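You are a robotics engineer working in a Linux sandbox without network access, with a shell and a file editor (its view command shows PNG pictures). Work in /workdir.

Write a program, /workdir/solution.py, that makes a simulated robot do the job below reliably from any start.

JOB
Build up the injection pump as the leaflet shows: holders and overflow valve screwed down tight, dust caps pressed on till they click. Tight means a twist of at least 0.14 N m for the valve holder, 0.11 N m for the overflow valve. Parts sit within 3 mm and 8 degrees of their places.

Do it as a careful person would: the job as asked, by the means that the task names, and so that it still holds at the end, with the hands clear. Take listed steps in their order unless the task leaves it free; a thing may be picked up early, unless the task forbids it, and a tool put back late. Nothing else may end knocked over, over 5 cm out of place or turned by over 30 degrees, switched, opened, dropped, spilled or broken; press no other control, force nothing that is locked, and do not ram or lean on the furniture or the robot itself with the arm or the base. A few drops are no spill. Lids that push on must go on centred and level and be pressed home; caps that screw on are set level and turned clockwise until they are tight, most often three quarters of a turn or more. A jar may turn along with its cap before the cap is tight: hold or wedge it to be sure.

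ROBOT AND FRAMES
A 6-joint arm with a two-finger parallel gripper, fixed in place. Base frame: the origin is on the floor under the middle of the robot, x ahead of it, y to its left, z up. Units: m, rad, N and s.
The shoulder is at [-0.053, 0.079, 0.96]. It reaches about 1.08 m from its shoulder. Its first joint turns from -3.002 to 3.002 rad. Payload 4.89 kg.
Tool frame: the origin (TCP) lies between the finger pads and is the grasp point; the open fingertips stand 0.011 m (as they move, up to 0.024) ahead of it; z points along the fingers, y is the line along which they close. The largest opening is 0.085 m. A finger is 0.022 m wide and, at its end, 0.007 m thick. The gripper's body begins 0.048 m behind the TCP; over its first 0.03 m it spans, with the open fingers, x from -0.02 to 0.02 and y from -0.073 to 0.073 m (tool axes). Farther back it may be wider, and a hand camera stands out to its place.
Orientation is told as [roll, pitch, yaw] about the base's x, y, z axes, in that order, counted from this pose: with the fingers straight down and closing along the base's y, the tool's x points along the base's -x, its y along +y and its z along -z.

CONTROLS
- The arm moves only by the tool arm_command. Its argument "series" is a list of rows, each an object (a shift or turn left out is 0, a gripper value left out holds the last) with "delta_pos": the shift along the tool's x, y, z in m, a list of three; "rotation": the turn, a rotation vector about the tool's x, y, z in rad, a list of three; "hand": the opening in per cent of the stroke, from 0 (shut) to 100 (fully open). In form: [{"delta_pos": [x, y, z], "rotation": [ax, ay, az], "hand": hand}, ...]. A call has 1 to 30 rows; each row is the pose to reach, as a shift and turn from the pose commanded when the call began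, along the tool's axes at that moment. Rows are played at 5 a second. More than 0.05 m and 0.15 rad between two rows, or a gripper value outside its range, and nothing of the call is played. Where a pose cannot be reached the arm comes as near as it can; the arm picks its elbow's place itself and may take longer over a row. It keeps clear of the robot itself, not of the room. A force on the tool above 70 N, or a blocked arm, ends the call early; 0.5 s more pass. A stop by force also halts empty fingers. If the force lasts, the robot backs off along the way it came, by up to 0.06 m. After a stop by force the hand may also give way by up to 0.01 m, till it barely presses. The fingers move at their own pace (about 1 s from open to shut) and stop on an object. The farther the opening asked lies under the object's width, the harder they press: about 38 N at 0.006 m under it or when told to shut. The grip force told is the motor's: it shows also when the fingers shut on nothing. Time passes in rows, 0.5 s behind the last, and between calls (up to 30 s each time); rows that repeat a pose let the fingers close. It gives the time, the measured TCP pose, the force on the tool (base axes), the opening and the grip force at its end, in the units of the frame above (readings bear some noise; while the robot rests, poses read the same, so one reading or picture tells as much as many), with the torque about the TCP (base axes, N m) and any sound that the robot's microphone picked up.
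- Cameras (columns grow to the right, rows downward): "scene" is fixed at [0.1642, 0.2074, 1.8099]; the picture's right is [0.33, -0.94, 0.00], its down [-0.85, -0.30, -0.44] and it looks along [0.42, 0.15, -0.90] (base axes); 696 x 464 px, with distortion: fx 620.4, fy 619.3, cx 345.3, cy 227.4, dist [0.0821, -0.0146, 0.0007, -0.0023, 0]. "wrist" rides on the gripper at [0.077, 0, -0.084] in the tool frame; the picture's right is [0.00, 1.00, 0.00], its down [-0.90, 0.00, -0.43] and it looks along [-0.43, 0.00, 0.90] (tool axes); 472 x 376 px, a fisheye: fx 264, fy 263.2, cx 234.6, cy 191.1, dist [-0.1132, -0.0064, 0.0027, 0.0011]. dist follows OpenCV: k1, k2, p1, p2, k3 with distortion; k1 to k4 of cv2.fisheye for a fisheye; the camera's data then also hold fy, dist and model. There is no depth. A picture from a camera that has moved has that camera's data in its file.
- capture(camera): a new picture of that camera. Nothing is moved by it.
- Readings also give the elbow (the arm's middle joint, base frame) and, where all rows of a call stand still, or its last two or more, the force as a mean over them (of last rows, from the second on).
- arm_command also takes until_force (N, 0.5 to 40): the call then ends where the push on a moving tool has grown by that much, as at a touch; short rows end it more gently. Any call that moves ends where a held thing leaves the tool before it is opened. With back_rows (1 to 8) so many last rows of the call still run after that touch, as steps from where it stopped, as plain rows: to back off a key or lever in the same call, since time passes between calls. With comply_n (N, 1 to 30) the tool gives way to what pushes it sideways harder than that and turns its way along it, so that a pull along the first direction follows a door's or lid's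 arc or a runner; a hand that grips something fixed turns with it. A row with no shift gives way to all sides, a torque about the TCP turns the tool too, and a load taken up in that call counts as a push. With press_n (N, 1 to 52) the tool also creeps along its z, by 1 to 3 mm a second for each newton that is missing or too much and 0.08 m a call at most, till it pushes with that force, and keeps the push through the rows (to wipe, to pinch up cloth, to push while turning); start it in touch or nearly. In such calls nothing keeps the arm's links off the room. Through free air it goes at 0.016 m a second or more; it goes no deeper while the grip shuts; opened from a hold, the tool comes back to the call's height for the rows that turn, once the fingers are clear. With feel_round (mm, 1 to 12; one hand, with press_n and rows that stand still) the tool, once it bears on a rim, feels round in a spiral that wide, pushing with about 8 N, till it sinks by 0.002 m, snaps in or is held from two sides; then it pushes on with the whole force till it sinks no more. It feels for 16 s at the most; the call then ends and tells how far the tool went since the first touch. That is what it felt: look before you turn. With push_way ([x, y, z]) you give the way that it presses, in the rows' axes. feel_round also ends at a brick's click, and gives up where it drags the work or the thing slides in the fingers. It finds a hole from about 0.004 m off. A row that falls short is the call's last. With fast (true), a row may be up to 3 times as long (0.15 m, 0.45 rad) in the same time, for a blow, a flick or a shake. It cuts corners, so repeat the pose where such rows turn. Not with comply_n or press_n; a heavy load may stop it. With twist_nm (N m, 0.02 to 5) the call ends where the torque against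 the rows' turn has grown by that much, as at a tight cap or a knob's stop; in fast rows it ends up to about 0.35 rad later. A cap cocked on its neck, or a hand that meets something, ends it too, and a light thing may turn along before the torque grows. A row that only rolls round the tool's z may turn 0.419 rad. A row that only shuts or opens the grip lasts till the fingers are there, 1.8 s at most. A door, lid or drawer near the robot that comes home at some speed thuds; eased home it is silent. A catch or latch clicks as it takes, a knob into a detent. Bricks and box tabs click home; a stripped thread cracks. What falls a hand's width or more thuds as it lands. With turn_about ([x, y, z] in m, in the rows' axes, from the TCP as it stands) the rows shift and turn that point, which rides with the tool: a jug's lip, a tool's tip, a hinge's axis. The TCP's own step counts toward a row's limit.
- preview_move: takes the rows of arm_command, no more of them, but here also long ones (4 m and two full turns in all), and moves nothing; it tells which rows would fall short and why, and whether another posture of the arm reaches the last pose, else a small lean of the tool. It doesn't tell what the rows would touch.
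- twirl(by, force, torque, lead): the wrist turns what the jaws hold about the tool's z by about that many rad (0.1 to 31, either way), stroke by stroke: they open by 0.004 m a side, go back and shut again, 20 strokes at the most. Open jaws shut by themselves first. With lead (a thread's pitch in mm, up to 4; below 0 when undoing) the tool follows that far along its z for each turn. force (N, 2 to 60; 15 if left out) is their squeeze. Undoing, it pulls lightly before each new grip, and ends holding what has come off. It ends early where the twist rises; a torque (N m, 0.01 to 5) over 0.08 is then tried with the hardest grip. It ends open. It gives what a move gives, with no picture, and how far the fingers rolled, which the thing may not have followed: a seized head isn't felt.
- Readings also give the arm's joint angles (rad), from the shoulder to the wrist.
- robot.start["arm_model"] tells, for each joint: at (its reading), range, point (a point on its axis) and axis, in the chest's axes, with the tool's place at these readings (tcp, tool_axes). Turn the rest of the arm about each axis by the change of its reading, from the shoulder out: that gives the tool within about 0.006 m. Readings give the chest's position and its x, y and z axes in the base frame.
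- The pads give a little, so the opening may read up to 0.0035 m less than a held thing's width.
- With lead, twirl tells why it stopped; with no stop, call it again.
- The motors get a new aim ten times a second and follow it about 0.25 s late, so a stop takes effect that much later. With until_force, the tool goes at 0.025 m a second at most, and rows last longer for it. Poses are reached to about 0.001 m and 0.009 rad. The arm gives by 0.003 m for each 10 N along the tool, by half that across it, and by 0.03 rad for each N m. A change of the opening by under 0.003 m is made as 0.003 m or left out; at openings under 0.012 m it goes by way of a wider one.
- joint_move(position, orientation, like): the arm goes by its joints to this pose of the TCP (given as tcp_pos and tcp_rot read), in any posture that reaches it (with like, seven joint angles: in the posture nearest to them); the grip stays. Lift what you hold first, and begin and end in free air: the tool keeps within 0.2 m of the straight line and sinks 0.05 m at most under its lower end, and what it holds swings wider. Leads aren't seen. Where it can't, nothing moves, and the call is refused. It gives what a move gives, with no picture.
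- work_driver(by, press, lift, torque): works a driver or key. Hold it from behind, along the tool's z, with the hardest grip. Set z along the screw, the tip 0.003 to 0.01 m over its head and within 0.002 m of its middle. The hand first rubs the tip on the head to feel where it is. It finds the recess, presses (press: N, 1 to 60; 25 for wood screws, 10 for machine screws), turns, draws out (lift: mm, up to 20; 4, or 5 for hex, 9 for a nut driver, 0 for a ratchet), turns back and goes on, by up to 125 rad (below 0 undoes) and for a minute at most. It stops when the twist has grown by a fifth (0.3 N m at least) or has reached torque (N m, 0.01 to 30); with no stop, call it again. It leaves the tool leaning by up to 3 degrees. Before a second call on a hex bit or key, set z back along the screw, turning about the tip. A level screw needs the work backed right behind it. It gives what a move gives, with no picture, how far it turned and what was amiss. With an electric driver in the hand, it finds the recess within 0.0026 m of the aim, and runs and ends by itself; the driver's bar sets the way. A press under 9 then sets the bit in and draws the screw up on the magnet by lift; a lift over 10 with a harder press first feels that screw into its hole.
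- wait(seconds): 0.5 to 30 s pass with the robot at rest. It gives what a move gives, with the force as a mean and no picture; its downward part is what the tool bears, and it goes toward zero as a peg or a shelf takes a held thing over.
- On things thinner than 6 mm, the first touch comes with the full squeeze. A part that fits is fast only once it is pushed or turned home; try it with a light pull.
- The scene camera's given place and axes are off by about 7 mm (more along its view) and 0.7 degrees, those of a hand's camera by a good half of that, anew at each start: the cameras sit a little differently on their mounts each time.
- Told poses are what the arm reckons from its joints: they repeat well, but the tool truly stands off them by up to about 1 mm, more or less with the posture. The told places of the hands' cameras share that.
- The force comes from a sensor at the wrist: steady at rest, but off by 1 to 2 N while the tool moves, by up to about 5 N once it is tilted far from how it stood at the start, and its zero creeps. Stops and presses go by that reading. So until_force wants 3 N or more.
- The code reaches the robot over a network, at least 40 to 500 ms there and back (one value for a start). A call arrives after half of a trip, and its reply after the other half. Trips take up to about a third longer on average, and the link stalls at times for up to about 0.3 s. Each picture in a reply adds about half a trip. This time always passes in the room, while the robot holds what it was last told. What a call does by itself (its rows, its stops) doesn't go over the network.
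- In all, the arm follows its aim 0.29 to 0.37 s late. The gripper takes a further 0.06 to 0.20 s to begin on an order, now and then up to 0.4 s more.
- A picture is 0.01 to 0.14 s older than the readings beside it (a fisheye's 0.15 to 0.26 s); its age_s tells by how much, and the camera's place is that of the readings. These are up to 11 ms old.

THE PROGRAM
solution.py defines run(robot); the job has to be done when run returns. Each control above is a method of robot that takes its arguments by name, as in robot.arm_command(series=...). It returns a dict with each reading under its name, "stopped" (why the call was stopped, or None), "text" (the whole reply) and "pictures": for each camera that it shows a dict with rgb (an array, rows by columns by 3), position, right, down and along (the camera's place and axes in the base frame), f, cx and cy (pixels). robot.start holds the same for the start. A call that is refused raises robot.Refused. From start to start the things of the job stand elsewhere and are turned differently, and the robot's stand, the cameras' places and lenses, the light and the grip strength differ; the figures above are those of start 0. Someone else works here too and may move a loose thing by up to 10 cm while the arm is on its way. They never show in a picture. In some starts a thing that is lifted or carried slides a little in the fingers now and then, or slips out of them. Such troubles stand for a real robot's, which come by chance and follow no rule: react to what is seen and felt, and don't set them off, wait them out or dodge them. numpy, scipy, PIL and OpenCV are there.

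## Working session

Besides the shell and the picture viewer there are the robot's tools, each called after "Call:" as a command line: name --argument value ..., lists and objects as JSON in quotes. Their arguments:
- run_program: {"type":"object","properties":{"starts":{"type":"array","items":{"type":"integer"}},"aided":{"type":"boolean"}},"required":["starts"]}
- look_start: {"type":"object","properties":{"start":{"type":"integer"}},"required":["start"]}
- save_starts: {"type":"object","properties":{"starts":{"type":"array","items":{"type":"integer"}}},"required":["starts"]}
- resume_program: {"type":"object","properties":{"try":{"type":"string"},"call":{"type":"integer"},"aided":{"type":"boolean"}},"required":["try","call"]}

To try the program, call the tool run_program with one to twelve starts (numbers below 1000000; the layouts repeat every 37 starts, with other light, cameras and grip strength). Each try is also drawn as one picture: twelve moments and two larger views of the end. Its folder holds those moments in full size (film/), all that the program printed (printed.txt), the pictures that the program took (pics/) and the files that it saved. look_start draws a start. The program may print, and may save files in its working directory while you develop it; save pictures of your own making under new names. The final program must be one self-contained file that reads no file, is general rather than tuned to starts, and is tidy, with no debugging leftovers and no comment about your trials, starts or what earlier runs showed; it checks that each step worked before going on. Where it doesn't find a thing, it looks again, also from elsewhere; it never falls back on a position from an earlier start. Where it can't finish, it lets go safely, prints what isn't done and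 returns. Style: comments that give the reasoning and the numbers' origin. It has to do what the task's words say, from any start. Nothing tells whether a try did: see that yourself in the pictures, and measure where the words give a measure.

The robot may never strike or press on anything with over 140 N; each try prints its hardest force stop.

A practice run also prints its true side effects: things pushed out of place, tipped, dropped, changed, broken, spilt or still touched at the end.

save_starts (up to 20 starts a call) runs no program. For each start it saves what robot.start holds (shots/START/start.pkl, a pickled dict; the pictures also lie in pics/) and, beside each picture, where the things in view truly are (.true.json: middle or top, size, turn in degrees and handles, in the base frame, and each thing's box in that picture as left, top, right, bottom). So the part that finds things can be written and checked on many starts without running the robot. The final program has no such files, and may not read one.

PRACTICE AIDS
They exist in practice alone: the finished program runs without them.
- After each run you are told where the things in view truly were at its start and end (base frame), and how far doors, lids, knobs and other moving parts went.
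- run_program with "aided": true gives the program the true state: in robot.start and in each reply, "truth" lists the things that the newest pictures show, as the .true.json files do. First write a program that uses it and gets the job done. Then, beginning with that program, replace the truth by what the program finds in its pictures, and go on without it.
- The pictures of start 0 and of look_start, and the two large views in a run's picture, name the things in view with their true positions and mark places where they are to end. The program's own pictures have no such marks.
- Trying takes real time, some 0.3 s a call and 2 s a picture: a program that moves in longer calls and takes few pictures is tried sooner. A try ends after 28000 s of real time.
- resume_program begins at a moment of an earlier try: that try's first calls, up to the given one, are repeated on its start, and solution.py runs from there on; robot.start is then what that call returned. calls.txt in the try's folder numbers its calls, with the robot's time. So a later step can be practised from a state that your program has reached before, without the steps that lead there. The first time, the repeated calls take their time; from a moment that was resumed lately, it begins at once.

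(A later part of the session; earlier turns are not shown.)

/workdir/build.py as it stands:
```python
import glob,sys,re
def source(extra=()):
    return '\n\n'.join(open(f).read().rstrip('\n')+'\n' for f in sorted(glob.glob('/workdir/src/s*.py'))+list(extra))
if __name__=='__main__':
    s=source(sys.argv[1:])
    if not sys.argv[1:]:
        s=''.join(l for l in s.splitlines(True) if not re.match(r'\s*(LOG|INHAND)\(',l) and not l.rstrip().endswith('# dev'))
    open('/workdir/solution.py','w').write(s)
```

Call:
run_program --starts '[127,1066,1150,1168,1161,1162,1030,1097,1128,1190,1147,1092]'

```text
start 127: the program ran to its end; ended at 1638 s after 606 calls; force stops 0; side effects: none; picture: runs/034_start127/film.png
truly, at the start (base frame, m): delivery valve middle [0.774, -0.051, 0.755], turned -104.0 degrees; delivery spring middle [0.627, 0.082, 0.75], turned 123.0 degrees; delivery valve middle [0.713, -0.082, 0.755], turned -81.0 degrees; delivery spring middle [0.475, -0.355, 0.75], turned -152.0 degrees; delivery valve middle [0.66, 0.065, 0.755], turned 65.0 degrees; delivery spring middle [0.572, -0.185, 0.76], turned 132.0 degrees; delivery valve middle [0.528, -0.288, 0.755], turned 79.0 degrees; delivery spring middle [0.467, -0.219, 0.75], turned -88.0 degrees; valve holder middle [0.519, -0.484, 0.752], turned -88.0 degrees; dust cap middle [0.432, -0.463, 0.749], turned -75.0 degrees; valve holder middle [0.587, -0.423, 0.754], turned -105.0 degrees; dust cap middle [0.656, -0.684, 0.749], turned 15.0 degrees; valve holder middle [0.487, -0.417, 0.752], turned -100.0 degrees; dust cap middle [0.568, -0.298, 0.749], turned 86.0 degrees; valve holder middle [0.535, -0.755, 0.752], turned 92.0 degrees; dust cap middle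 [0.368, -0.786, 0.749], turned -16.0 degrees
truly, at the end (base frame, m): valve holder middle [0.661, -0.445, 0.87], turned -170.0 degrees; dust cap middle [0.661, -0.445, 0.889], turned -51.0 degrees; valve holder middle [0.685, -0.352, 0.87], turned -146.0 degrees; dust cap middle [0.685, -0.352, 0.889], turned 46.0 degrees; valve holder middle [0.673, -0.398, 0.87], turned 147.0 degrees; dust cap middle [0.673, -0.398, 0.889], turned 99.0 degrees; valve holder middle [0.65, -0.491, 0.87], turned 102.0 degrees; dust cap middle [0.65, -0.491, 0.889], turned 20.0 degrees; overflow valve middle [0.637, -0.54, 0.866], turned -3.0 degrees; leaflet middle [0.854, -0.604, 0.873], turned -95.0 degrees; parts board middle [0.461, -0.646, 0.748], turned -104.0 degrees
spring 3: the spring slipped out of the fingers
The pump is built up.
real 1707 cpu 81 rss 279

start 1066: the program ran to its end; ended at 1875 s after 594 calls; force stops 0; side effects: none; picture: runs/034_start1066/film.png
truly, at the start (base frame, m): delivery valve middle [0.563, 0.605, 0.765], turned -159.0 degrees; delivery spring middle [0.559, 0.338, 0.75], turned 32.0 degrees; delivery valve middle [0.528, 0.683, 0.755], turned -180.0 degrees; delivery spring middle [0.617, 0.488, 0.76], turned -110.0 degrees; delivery valve middle [0.617, 0.379, 0.755], turned 152.0 degrees; delivery spring middle [0.563, 0.696, 0.75], turned 71.0 degrees; delivery valve middle [0.759, 0.66, 0.755], turned -175.0 degrees; delivery spring middle [0.541, 0.487, 0.76], turned -178.0 degrees; valve holder middle [0.622, 0.185, 0.752], turned 174.0 degrees; dust cap middle [0.59, 0.178, 0.749], turned -162.0 degrees; valve holder middle [0.458, 0.149, 0.752], turned -154.0 degrees; dust cap middle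 [0.6, 0.293, 0.749], turned 67.0 degrees; valve holder middle [0.543, -0.109, 0.762], turned 4.0 degrees; dust cap middle [0.484, 0.021, 0.749], turned -141.0 degrees; valve holder middle [0.573, -0.162, 0.752], turned 20.0 degrees; dust cap middle [0.56, 0.038, 0.758], turned -125.0 degrees
truly, at the end (base frame, m): valve holder middle [0.709, 0.375, 0.87], turned 4.0 degrees; dust cap middle [0.709, 0.375, 0.889], turned -147.0 degrees; valve holder middle [0.709, 0.327, 0.87], turned 153.0 degrees; dust cap middle [0.709, 0.327, 0.889], turned 79.0 degrees; valve holder middle [0.711, 0.231, 0.87], turned 56.0 degrees; dust cap middle [0.711, 0.231, 0.889], turned -107.0 degrees; valve holder middle [0.71, 0.279, 0.87], turned 83.0 degrees; dust cap middle [0.71, 0.279, 0.889], turned -87.0 degrees; overflow valve middle [0.711, 0.181, 0.866], turned 61.0 degrees; leaflet middle [0.954, 0.351, 0.873], turned -74.0 degrees; parts board middle [0.594, -0.003, 0.748], turned -87.0 degrees
dust cap 1: the dust cap is no longer where it was
The pump is built up.
real 1869 cpu 86 rss 279

start 1150: the program ran to its end; ended at 1703 s after 623 calls; force stops 0; side effects: none; picture: runs/034_start1150/film.png
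truly, at the start (base frame, m): delivery valve middle [0.771, 0.596, 0.755], turned -172.0 degrees; delivery spring middle [0.533, 0.645, 0.76], turned -123.0 degrees; delivery valve middle [0.664, 0.744, 0.755], turned 144.0 degrees; delivery spring middle [0.716, 0.552, 0.75], turned 78.0 degrees; delivery valve middle [0.565, 0.599, 0.765], turned -2.0 degrees; delivery spring middle [0.507, 0.461, 0.76], turned -126.0 degrees; delivery valve middle [0.516, 0.344, 0.755], turned -125.0 degrees; delivery spring middle [0.524, 0.305, 0.75], turned -115.0 degrees; valve holder middle [0.6, 0.332, 0.752], turned 67.0 degrees; dust cap middle [0.539, 0.253, 0.749], turned 7.0 degrees; valve holder middle [0.468, 0.075, 0.752], turned 9.0 degrees; dust cap middle [0.594, 0.202, 0.749], turned -67.0 degrees; valve holder middle [0.642, 0.222, 0.752], turned -163.0 degrees; dust cap middle [0.716, 0.01, 0.749], turned 151.0 degrees; valve holder middle [0.608, -0.125, 0.752], turned -114.0 degrees; dust cap middle [0.535, -0.165, 0.749], turned -49.0 degrees
truly, at the end (base frame, m): valve holder middle [0.716, 0.386, 0.87], turned 171.0 degrees; dust cap middle [0.717, 0.338, 0.889], turned 19.0 degrees; valve holder middle [0.718, 0.29, 0.87], turned 132.0 degrees; dust cap middle [0.716, 0.386, 0.889], turned -36.0 degrees; valve holder middle [0.717, 0.338, 0.87], turned -50.0 degrees; dust cap middle [0.718, 0.29, 0.889], turned -170.0 degrees; valve holder middle [0.719, 0.242, 0.87], turned -160.0 degrees; dust cap middle [0.719, 0.242, 0.889], turned 1.0 degrees; overflow valve middle [0.721, 0.192, 0.866], turned 13.0 degrees; leaflet middle [0.948, 0.359, 0.873], turned -96.0 degrees; parts board middle [0.579, 0.042, 0.748], turned -89.0 degrees
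The pump is built up.
real 1720 cpu 79 rss 274

start 1168: the program ran to its end; ended at 1660 s after 588 calls; force stops 0; side effects: none; picture: runs/034_start1168/film.png
truly, at the start (base frame, m): delivery valve middle [0.676, 0.489, 0.755], turned 58.0 degrees; delivery spring middle [0.653, 0.091, 0.75], turned 156.0 degrees; delivery valve middle [0.514, 0.36, 0.755], turned -138.0 degrees; delivery spring middle [0.65, 0.208, 0.75], turned -13.0 degrees; delivery valve middle [0.565, 0.066, 0.755], turned 106.0 degrees; delivery spring middle [0.728, -0.006, 0.75], turned -57.0 degrees; delivery valve middle [0.841, 0.42, 0.755], turned -27.0 degrees; delivery spring middle [0.624, 0.315, 0.76], turned -88.0 degrees; valve holder middle [0.827, -0.077, 0.752], turned -144.0 degrees; dust cap middle [0.738, 0.292, 0.749], turned -93.0 degrees; valve holder middle [0.621, 0.147, 0.752], turned -50.0 degrees; dust cap middle [0.638, 0.046, 0.749], turned -14.0 degrees; valve holder middle [0.728, 0.157, 0.753], turned -114.0 degrees; dust cap middle [0.866, -0.209, 0.749], turned -17.0 degrees; valve holder middle [0.748, -0.319, 0.753], turned -18.0 degrees; dust cap middle [0.679, 0.044, 0.749], turned -34.0 degrees
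truly, at the end (base frame, m): valve holder middle [0.824, 0.09, 0.87], turned -104.0 degrees; dust cap middle [0.816, 0.137, 0.889], turned -105.0 degrees; valve holder middle [0.816, 0.137, 0.87], turned 164.0 degrees; dust cap middle [0.824, 0.09, 0.889], turned 8.0 degrees; valve holder middle [0.807, 0.185, 0.87], turned -102.0 degrees; dust cap middle [0.832, 0.043, 0.889], turned 16.0 degrees; valve holder middle [0.832, 0.043, 0.87], turned 140.0 degrees; dust cap middle [0.807, 0.185, 0.889], turned -5.0 degrees; overflow valve middle [0.841, -0.006, 0.866], turned -36.0 degrees; leaflet middle [1.098, 0.036, 0.873], turned -65.0 degrees; parts board middle [0.697, -0.172, 0.748], turned -84.0 degrees
The pump is built up.
real 1784 cpu 83 rss 279

start 1161: the program ran to its end; ended at 1929 s after 611 calls; force stops 0; side effects: none; picture: runs/034_start1161/film.png
truly, at the start (base frame, m): delivery valve middle [0.801, 0.641, 0.755], turned 174.0 degrees; delivery spring middle [0.673, 0.725, 0.75], turned -173.0 degrees; delivery valve middle [0.591, 0.346, 0.755], turned 118.0 degrees; delivery spring middle [0.68, 0.368, 0.75], turned -79.0 degrees; delivery valve middle [0.816, 0.538, 0.755], turned -140.0 degrees; delivery spring middle [0.713, 0.639, 0.76], turned -136.0 degrees; delivery valve middle [0.547, 0.439, 0.755], turned 149.0 degrees; delivery spring middle [0.666, 0.543, 0.76], turned -17.0 degrees; valve holder middle [0.633, 0.153, 0.762], turned 21.0 degrees; dust cap middle [0.692, 0.329, 0.749], turned -97.0 degrees; valve holder middle [0.633, 0.257, 0.752], turned -172.0 degrees; dust cap middle [0.533, 0.126, 0.749], turned 22.0 degrees; valve holder middle [0.526, 0.036, 0.752], turned 5.0 degrees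; dust cap middle [0.711, -0.105, 0.749], turned -13.0 degrees; valve holder middle [0.69, 0.222, 0.752], turned -66.0 degrees; dust cap middle [0.635, 0.333, 0.749], turned -9.0 degrees
truly, at the end (base frame, m): valve holder middle [0.785, 0.251, 0.87], turned 100.0 degrees; dust cap middle [0.795, 0.395, 0.889], turned -68.0 degrees; valve holder middle [0.791, 0.347, 0.87], turned 166.0 degrees; dust cap middle [0.788, 0.299, 0.889], turned 44.0 degrees; valve holder middle [0.788, 0.299, 0.87], turned -78.0 degrees; dust cap middle [0.785, 0.251, 0.889], turned 21.0 degrees; valve holder middle [0.795, 0.395, 0.87], turned 174.0 degrees; dust cap middle [0.791, 0.347, 0.889], turned 1.0 degrees; overflow valve middle [0.781, 0.201, 0.866], turned 62.0 degrees; leaflet middle [1.078, 0.198, 0.873], turned -93.0 degrees; parts board middle [0.626, 0.066, 0.748], turned -94.0 degrees
The pump is built up.
real 1940 cpu 95 rss 276

start 1162: the program ran to its end; ended at 2122 s after 751 calls; force stops 0; side effects: none; picture: runs/034_start1162/film.png
truly, at the start (base frame, m): delivery valve middle [0.859, 0.477, 0.747], turned -114.0 degrees; delivery spring middle [0.816, 0.455, 0.76], turned 43.0 degrees; delivery valve middle [0.792, 0.521, 0.765], turned 92.0 degrees; delivery spring middle [0.566, 0.594, 0.75], turned -75.0 degrees; delivery valve middle [0.875, 0.505, 0.747], turned -114.0 degrees; delivery spring middle [0.589, 0.488, 0.75], turned -104.0 degrees; delivery valve middle [0.533, 0.217, 0.755], turned 124.0 degrees; delivery spring middle [0.638, 0.173, 0.75], turned 159.0 degrees; valve holder middle [0.477, -0.042, 0.752], turned -23.0 degrees; dust cap middle [0.54, 0.115, 0.749], turned 12.0 degrees; valve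 holder middle [0.674, -0.119, 0.752], turned 33.0 degrees; dust cap middle [0.556, -0.268, 0.749], turned 47.0 degrees; valve holder middle [0.487, 0.063, 0.752], turned 0.0 degrees; dust cap middle [0.739, -0.083, 0.749], turned -23.0 degrees; valve holder middle [0.605, 0.128, 0.752], turned -47.0 degrees; dust cap middle [0.57, 0.257, 0.749], turned 84.0 degrees
truly, at the end (base frame, m): valve holder middle [0.729, 0.105, 0.87], turned -90.0 degrees; dust cap middle [0.737, 0.152, 0.889], turned 24.0 degrees; valve holder middle [0.752, 0.247, 0.87], turned -19.0 degrees; dust cap middle [0.729, 0.105, 0.889], turned 100.0 degrees; valve holder middle [0.745, 0.2, 0.87], turned 157.0 degrees; dust cap middle [0.752, 0.247, 0.889], turned 12.0 degrees; valve holder middle [0.737, 0.152, 0.87], turned 154.0 degrees; dust cap middle [0.745, 0.2, 0.889], turned 85.0 degrees; overflow valve middle [0.722, 0.056, 0.866], turned 87.0 degrees; leaflet middle [0.972, 0.167, 0.873], turned -110.0 degrees; parts board middle [0.555, -0.066, 0.748], turned -99.0 degrees
valve holder 1: the fingers did not close on the valve holder
valve holder 4: the valve holder is no longer where it was
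The pump is built up.
real 2125 cpu 119 rss 279

start 1030: the program ran to its end; ended at 1659 s after 605 calls; force stops 0; side effects: none; picture: runs/034_start1030/film.png
truly, at the start (base frame, m): delivery valve middle [0.478, 0.463, 0.765], turned 165.0 degrees; delivery spring middle [0.468, 0.375, 0.75], turned 140.0 degrees; delivery valve middle [0.365, 0.524, 0.765], turned 150.0 degrees; delivery spring middle [0.534, 0.676, 0.75], turned 23.0 degrees; delivery spring middle [0.447, 0.285, 0.75], turned -55.0 degrees; delivery valve middle [0.323, 0.609, 0.755], turned 126.0 degrees; delivery spring middle [0.308, 0.442, 0.75], turned -172.0 degrees; valve holder middle [0.571, 0.311, 0.752], turned 152.0 degrees; dust cap middle [0.713, 0.176, 0.749], turned -152.0 degrees; valve holder middle [0.818, 0.007, 0.752], turned -176.0 degrees; dust cap middle [0.84, 0.158, 0.749], turned -126.0 degrees; valve holder middle [0.829, -0.048, 0.752], turned -168.0 degrees; dust cap middle [0.787, 0.204, 0.749], turned -113.0 degrees; valve holder middle [0.536, 0.223, 0.752], turned -144.0 degrees; dust cap middle [0.551, 0.064, 0.749], turned 136.0 degrees; overflow valve middle [0.629, -0.083, 0.749], turned 175.0 degrees
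truly, at the end (base frame, m): valve holder middle [0.604, 0.421, 0.87], turned -176.0 degrees; dust cap middle [0.604, 0.421, 0.889], turned -121.0 degrees; valve holder middle [0.682, 0.3, 0.87], turned -151.0 degrees; dust cap middle [0.656, 0.341, 0.889], turned -78.0 degrees; valve holder middle [0.656, 0.341, 0.87], turned 150.0 degrees; dust cap middle [0.63, 0.381, 0.889], turned -75.0 degrees; valve holder middle [0.63, 0.381, 0.87], turned -147.0 degrees; dust cap middle [0.682, 0.3, 0.889], turned 176.0 degrees; overflow valve middle [0.709, 0.258, 0.866], turned -78.0 degrees; leaflet middle [0.852, 0.493, 0.873], turned -70.0 degrees; parts board middle [0.666, 0.057, 0.748], turned -57.0 degrees
dust cap 3: the dust cap is no longer where it was
The pump is built up.
real 1802 cpu 91 rss 278

start 1097: the program ran to its end; ended at 1837 s after 728 calls; force stops 0; side effects: none; picture: runs/034_start1097/film.png
truly, at the start (base frame, m): delivery valve middle [0.638, 0.301, 0.755], turned 74.0 degrees; delivery spring middle [0.904, 0.527, 0.75], turned -5.0 degrees; delivery valve middle [0.898, 0.409, 0.755], turned 75.0 degrees; delivery spring middle [0.772, 0.204, 0.75], turned 107.0 degrees; delivery valve middle [0.68, 0.131, 0.755], turned 135.0 degrees; delivery spring middle [0.65, 0.251, 0.75], turned -62.0 degrees; delivery valve middle [0.778, 0.546, 0.755], turned -175.0 degrees; delivery spring middle [0.629, 0.164, 0.75], turned -114.0 degrees; valve holder middle [0.575, 0.11, 0.752], turned -10.0 degrees; dust cap middle [0.722, 0.135, 0.749], turned -164.0 degrees; valve holder middle [0.648, -0.099, 0.762], turned -179.0 degrees; dust cap middle [0.635, 0.058, 0.749], turned 81.0 degrees; valve holder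 middle [0.728, -0.236, 0.752], turned 13.0 degrees; dust cap middle [0.619, 0.052, 0.748], turned -100.0 degrees; valve holder middle [0.527, -0.137, 0.752], turned 130.0 degrees; dust cap middle [0.685, 0.024, 0.749], turned 67.0 degrees
truly, at the end (base frame, m): valve holder middle [0.856, 0.183, 0.87], turned -71.0 degrees; dust cap middle [0.844, 0.136, 0.889], turned -155.0 degrees; valve holder middle [0.82, 0.043, 0.87], turned -174.0 degrees; dust cap middle [0.856, 0.183, 0.889], turned 80.0 degrees; valve holder middle [0.844, 0.136, 0.87], turned -30.0 degrees; dust cap middle [0.832, 0.09, 0.889], turned 97.0 degrees; valve holder middle [0.832, 0.09, 0.87], turned 86.0 degrees; dust cap middle [0.82, 0.043, 0.889], turned 71.0 degrees; overflow valve middle [0.807, -0.005, 0.866], turned -59.0 degrees; leaflet middle [1.057, 0.036, 0.873], turned -118.0 degrees; parts board middle [0.635, -0.123, 0.748], turned -103.0 degrees
overflow valve: the overflow valve is no longer where it was
dust cap 1: the dust cap has moved
dust cap 4: the dust cap is no longer where it was
The pump is built up.
real 1904 cpu 110 rss 284

start 1128: the program ran to its end; ended at 1636 s after 595 calls; force stops 0; side effects: none; picture: runs/034_start1128/film.png
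truly, at the start (base frame, m): delivery valve middle [0.515, 0.419, 0.755], turned 19.0 degrees; delivery spring middle [0.532, 0.467, 0.75], turned -72.0 degrees; delivery valve middle [0.644, 0.582, 0.765], turned 77.0 degrees; delivery spring middle [0.591, 0.566, 0.76], turned -136.0 degrees; delivery valve middle [0.558, 0.414, 0.755], turned -171.0 degrees; delivery spring middle [0.421, 0.718, 0.75], turned 100.0 degrees; delivery valve middle [0.443, 0.497, 0.755], turned -160.0 degrees; delivery spring middle [0.649, 0.253, 0.758], turned -1.0 degrees; valve holder middle [0.499, 0.355, 0.752], turned 19.0 degrees; dust cap middle [0.571, 0.377, 0.749], turned -27.0 degrees; valve holder middle [0.658, 0.159, 0.752], turned -55.0 degrees; dust cap middle [0.563, 0.324, 0.749], turned -152.0 degrees; valve holder middle [0.635, -0.028, 0.752], turned 156.0 degrees; dust cap middle [0.828, -0.017, 0.749], turned -147.0 degrees; valve holder middle [0.595, 0.236, 0.753], turned 178.0 degrees; dust cap middle [0.519, 0.302, 0.749], turned -62.0 degrees
truly, at the end (base frame, m): valve holder middle [0.689, 0.376, 0.87], turned 32.0 degrees; dust cap middle [0.689, 0.376, 0.889], turned -40.0 degrees; valve holder middle [0.692, 0.328, 0.87], turned 107.0 degrees; dust cap middle [0.686, 0.424, 0.889], turned -90.0 degrees; valve holder middle [0.695, 0.28, 0.87], turned 145.0 degrees; dust cap middle [0.695, 0.28, 0.889], turned -109.0 degrees; valve holder middle [0.686, 0.424, 0.87], turned -73.0 degrees; dust cap middle [0.692, 0.328, 0.889], turned -58.0 degrees; overflow valve middle [0.698, 0.23, 0.866], turned 80.0 degrees; leaflet middle [0.929, 0.36, 0.873], turned -76.0 degrees; parts board middle [0.544, 0.085, 0.748], turned -89.0 degrees
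The pump is built up.
real 1769 cpu 122 rss 279

start 1190: the program ran to its end; ended at 1674 s after 588 calls; force stops 0; side effects: none; picture: runs/034_start1190/film.png
truly, at the start (base frame, m): delivery valve middle [0.919, 0.425, 0.755], turned 174.0 degrees; delivery spring middle [0.626, 0.425, 0.75], turned -5.0 degrees; delivery valve middle [0.715, 0.223, 0.755], turned -98.0 degrees; delivery spring middle [0.62, 0.092, 0.75], turned 18.0 degrees; delivery valve middle [0.704, 0.137, 0.755], turned 99.0 degrees; delivery spring middle [0.752, 0.521, 0.76], turned -11.0 degrees; delivery valve middle [0.803, 0.559, 0.755], turned 143.0 degrees; delivery spring middle [0.839, 0.406, 0.75], turned -24.0 degrees; valve holder middle [0.607, 0.299, 0.752], turned -66.0 degrees; dust cap middle [0.705, 0.093, 0.749], turned 166.0 degrees; valve holder middle [0.553, -0.139, 0.762], turned 125.0 degrees; dust cap middle [0.551, -0.259, 0.749], turned 116.0 degrees; valve holder middle [0.644, 0.037, 0.762], turned 62.0 degrees; dust cap middle [0.715, -0.231, 0.749], turned -6.0 degrees; valve holder middle [0.502, -0.082, 0.752], turned -123.0 degrees; dust cap middle [0.694, -0.303, 0.749], turned -177.0 degrees
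truly, at the end (base frame, m): valve holder middle [0.821, 0.184, 0.87], turned -43.0 degrees; dust cap middle [0.831, 0.231, 0.889], turned 153.0 degrees; valve holder middle [0.8, 0.09, 0.87], turned 131.0 degrees; dust cap middle [0.8, 0.09, 0.889], turned 168.0 degrees; valve holder middle [0.831, 0.231, 0.87], turned -82.0 degrees; dust cap middle [0.821, 0.184, 0.889], turned 38.0 degrees; valve holder middle [0.81, 0.137, 0.87], turned -117.0 degrees; dust cap middle [0.81, 0.137, 0.889], turned -137.0 degrees; overflow valve middle [0.789, 0.041, 0.866], turned -173.0 degrees; leaflet middle [0.986, 0.013, 0.873], turned -99.0 degrees; parts board middle [0.616, -0.07, 0.748], turned -103.0 degrees
The pump is built up.
real 1688 cpu 70 rss 280

start 1147: the program ran to its end; ended at 1697 s after 638 calls; force stops 0; side effects: none; picture: runs/034_start1147/film.png
truly, at the start (base frame, m): delivery valve middle [0.566, 0.436, 0.755], turned -146.0 degrees; delivery spring middle [0.571, 0.67, 0.745], turned -114.0 degrees; delivery valve middle [0.521, 0.557, 0.755], turned 92.0 degrees; delivery spring middle [0.671, 0.691, 0.76], turned -153.0 degrees; delivery valve middle [0.637, 0.475, 0.755], turned 159.0 degrees; delivery spring middle [0.576, 0.567, 0.76], turned 36.0 degrees; delivery valve middle [0.589, 0.315, 0.755], turned 49.0 degrees; valve holder middle [0.519, 0.391, 0.752], turned 103.0 degrees; dust cap middle [0.547, 0.487, 0.749], turned 30.0 degrees; valve holder middle [0.599, 0.367, 0.752], turned -37.0 degrees; dust cap middle [0.801, -0.021, 0.749], turned -10.0 degrees; valve holder middle [0.566, 0.167, 0.762], turned 153.0 degrees; dust cap middle [0.68, 0.13, 0.748], turned -103.0 degrees; valve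 holder middle [0.508, 0.102, 0.752], turned 116.0 degrees; dust cap middle [0.561, -0.071, 0.758], turned 0.0 degrees; overflow valve middle [0.502, -0.09, 0.749], turned -72.0 degrees
truly, at the end (base frame, m): valve holder middle [0.742, 0.38, 0.87], turned 81.0 degrees; dust cap middle [0.742, 0.38, 0.889], turned 29.0 degrees; valve holder middle [0.743, 0.428, 0.87], turned -25.0 degrees; dust cap middle [0.743, 0.428, 0.889], turned 38.0 degrees; valve holder middle [0.739, 0.284, 0.87], turned 90.0 degrees; dust cap middle [0.739, 0.284, 0.889], turned -66.0 degrees; valve holder middle [0.741, 0.332, 0.87], turned -14.0 degrees; dust cap middle [0.741, 0.332, 0.889], turned 56.0 degrees; overflow valve middle [0.738, 0.234, 0.866], turned -123.0 degrees; leaflet middle [0.94, 0.327, 0.873], turned -88.0 degrees; parts board middle [0.585, 0.041, 0.748], turned -102.0 degrees
The pump is built up.
real 1706 cpu 75 rss 281

start 1092: the program ran to its end; ended at 1793 s after 605 calls; force stops 0; side effects: none; picture: runs/034_start1092/film.png
truly, at the start (base frame, m): delivery valve middle [0.914, 0.382, 0.755], turned -95.0 degrees; delivery spring middle [0.753, 0.462, 0.76], turned -96.0 degrees; delivery valve middle [0.589, 0.465, 0.755], turned -7.0 degrees; delivery spring middle [0.667, 0.59, 0.745], turned 170.0 degrees; delivery valve middle [0.677, 0.319, 0.755], turned 54.0 degrees; delivery spring middle [0.704, 0.523, 0.76], turned 109.0 degrees; delivery valve middle [0.602, 0.586, 0.755], turned 90.0 degrees; delivery spring middle [0.601, 0.534, 0.75], turned 9.0 degrees; valve holder middle [0.669, 0.124, 0.752], turned 109.0 degrees; dust cap middle [0.562, 0.299, 0.749], turned -74.0 degrees; valve holder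 middle [0.581, 0.052, 0.762], turned 97.0 degrees; dust cap middle [0.509, 0.08, 0.749], turned -53.0 degrees; valve holder middle [0.602, 0.221, 0.752], turned -35.0 degrees; dust cap middle [0.534, -0.272, 0.749], turned 22.0 degrees; valve holder middle [0.582, 0.176, 0.752], turned 114.0 degrees; dust cap middle [0.553, -0.219, 0.749], turned -52.0 degrees
truly, at the end (base frame, m): valve holder middle [0.791, 0.262, 0.87], turned -112.0 degrees; dust cap middle [0.783, 0.214, 0.889], turned -73.0 degrees; valve holder middle [0.768, 0.12, 0.87], turned 100.0 degrees; dust cap middle [0.791, 0.262, 0.889], turned -33.0 degrees; valve holder middle [0.783, 0.214, 0.87], turned -129.0 degrees; dust cap middle [0.768, 0.12, 0.889], turned 77.0 degrees; valve holder middle [0.775, 0.167, 0.87], turned 54.0 degrees; dust cap middle [0.775, 0.167, 0.889], turned 6.0 degrees; overflow valve middle [0.759, 0.07, 0.866], turned 120.0 degrees; leaflet middle [1.035, 0.198, 0.873], turned -96.0 degrees; parts board middle [0.593, -0.041, 0.748], turned -98.0 degrees
The pump is built up.
real 1805 cpu 74 rss 277
```

```bash
cd /workdir && python3 build.py && python3 dev/lint.py && awk 'length>100' solution.py | head && wc -l solution.py && grep -n "LOG\|INHAND\|# dev\|open(\|pickle\|imwrite" solution.py | head; cp solution.py dev/final_035.py; md5sum solution.py
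```

```text
unused globals ['run']
unused methods []
unused attrs set()
unknown self attrs set()
2216 lines
2216 solution.py
ceec698575220b8bc116d2b77d0c4a61  solution.py
```

```bash
cd /workdir && ls; export OMP_NUM_THREADS=1 OPENBLAS_NUM_THREADS=1; python3 dev/stats.py 034 2>&1 | tail -30
```

```text
build.py
dev
mont.py
pics
runs
shots
solution.py
src
src_bak1
src_bak2
src_bak3
src_bak4
src_bak5
src_bak6
start0
v
034_start1030 543 TROUBLE the dust cap is no longer where it was
034_start1066 470 TROUBLE the dust cap is no longer where it was
034_start1097 440 TROUBLE the overflow valve is no longer where it was
034_start1097 558 TROUBLE the dust cap has moved
034_start1097 698 TROUBLE the dust cap is no longer where it was
034_start1162 307 TROUBLE the fingers did not close on the valve holder
034_start1162 473 TROUBLE the valve holder is no longer where it was
034_start127 194 TROUBLE the spring slipped out of the fingers
('click',) 48 [22. 22. 22. 32. 32.]
('insert', 'cap', '0') 48 [-1.1 -0.3  0.   2.1  9.6]
('insert', 'cap', '3') 5 [-4.  -2.6  0.   2.9  4.8]
('insert', 'holder', '0') 48 [-2.3 -2.  -1.6 -0.8  1.2]
('insert', 'overflow', '0') 12 [-1.9 -1.8 -1.4  1.4  1.5]
('insert', 'spring', '0') 48 [-1.  -0.4  0.   0.3  0.6]
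('insert', 'valve', '0') 48 [-1.  -0.4  0.   0.2  3.4]
('insert', 'valve', '3') 1 [-1.7 -1.7 -1.7 -1.7 -1.7]
('put',) 98 [-1.3 -0.3  0.3  1.   2.7]
('top-want', 'cap') 96 [-0.2 -0.1  0.6  1.2  1.5]
('top-want', 'holder') 48 [-0.2 -0.1  0.1  0.2  0.3]
('top-want', 'overflow') 12 [-0.1 -0.1  0.1  0.2  0.2]
('top-want', 'spring') 48 [-0.2 -0.1  0.1  0.2  0.4]
('top-want', 'valve') 48 [-0.3 -0.2  0.   0.2  0.3]
```

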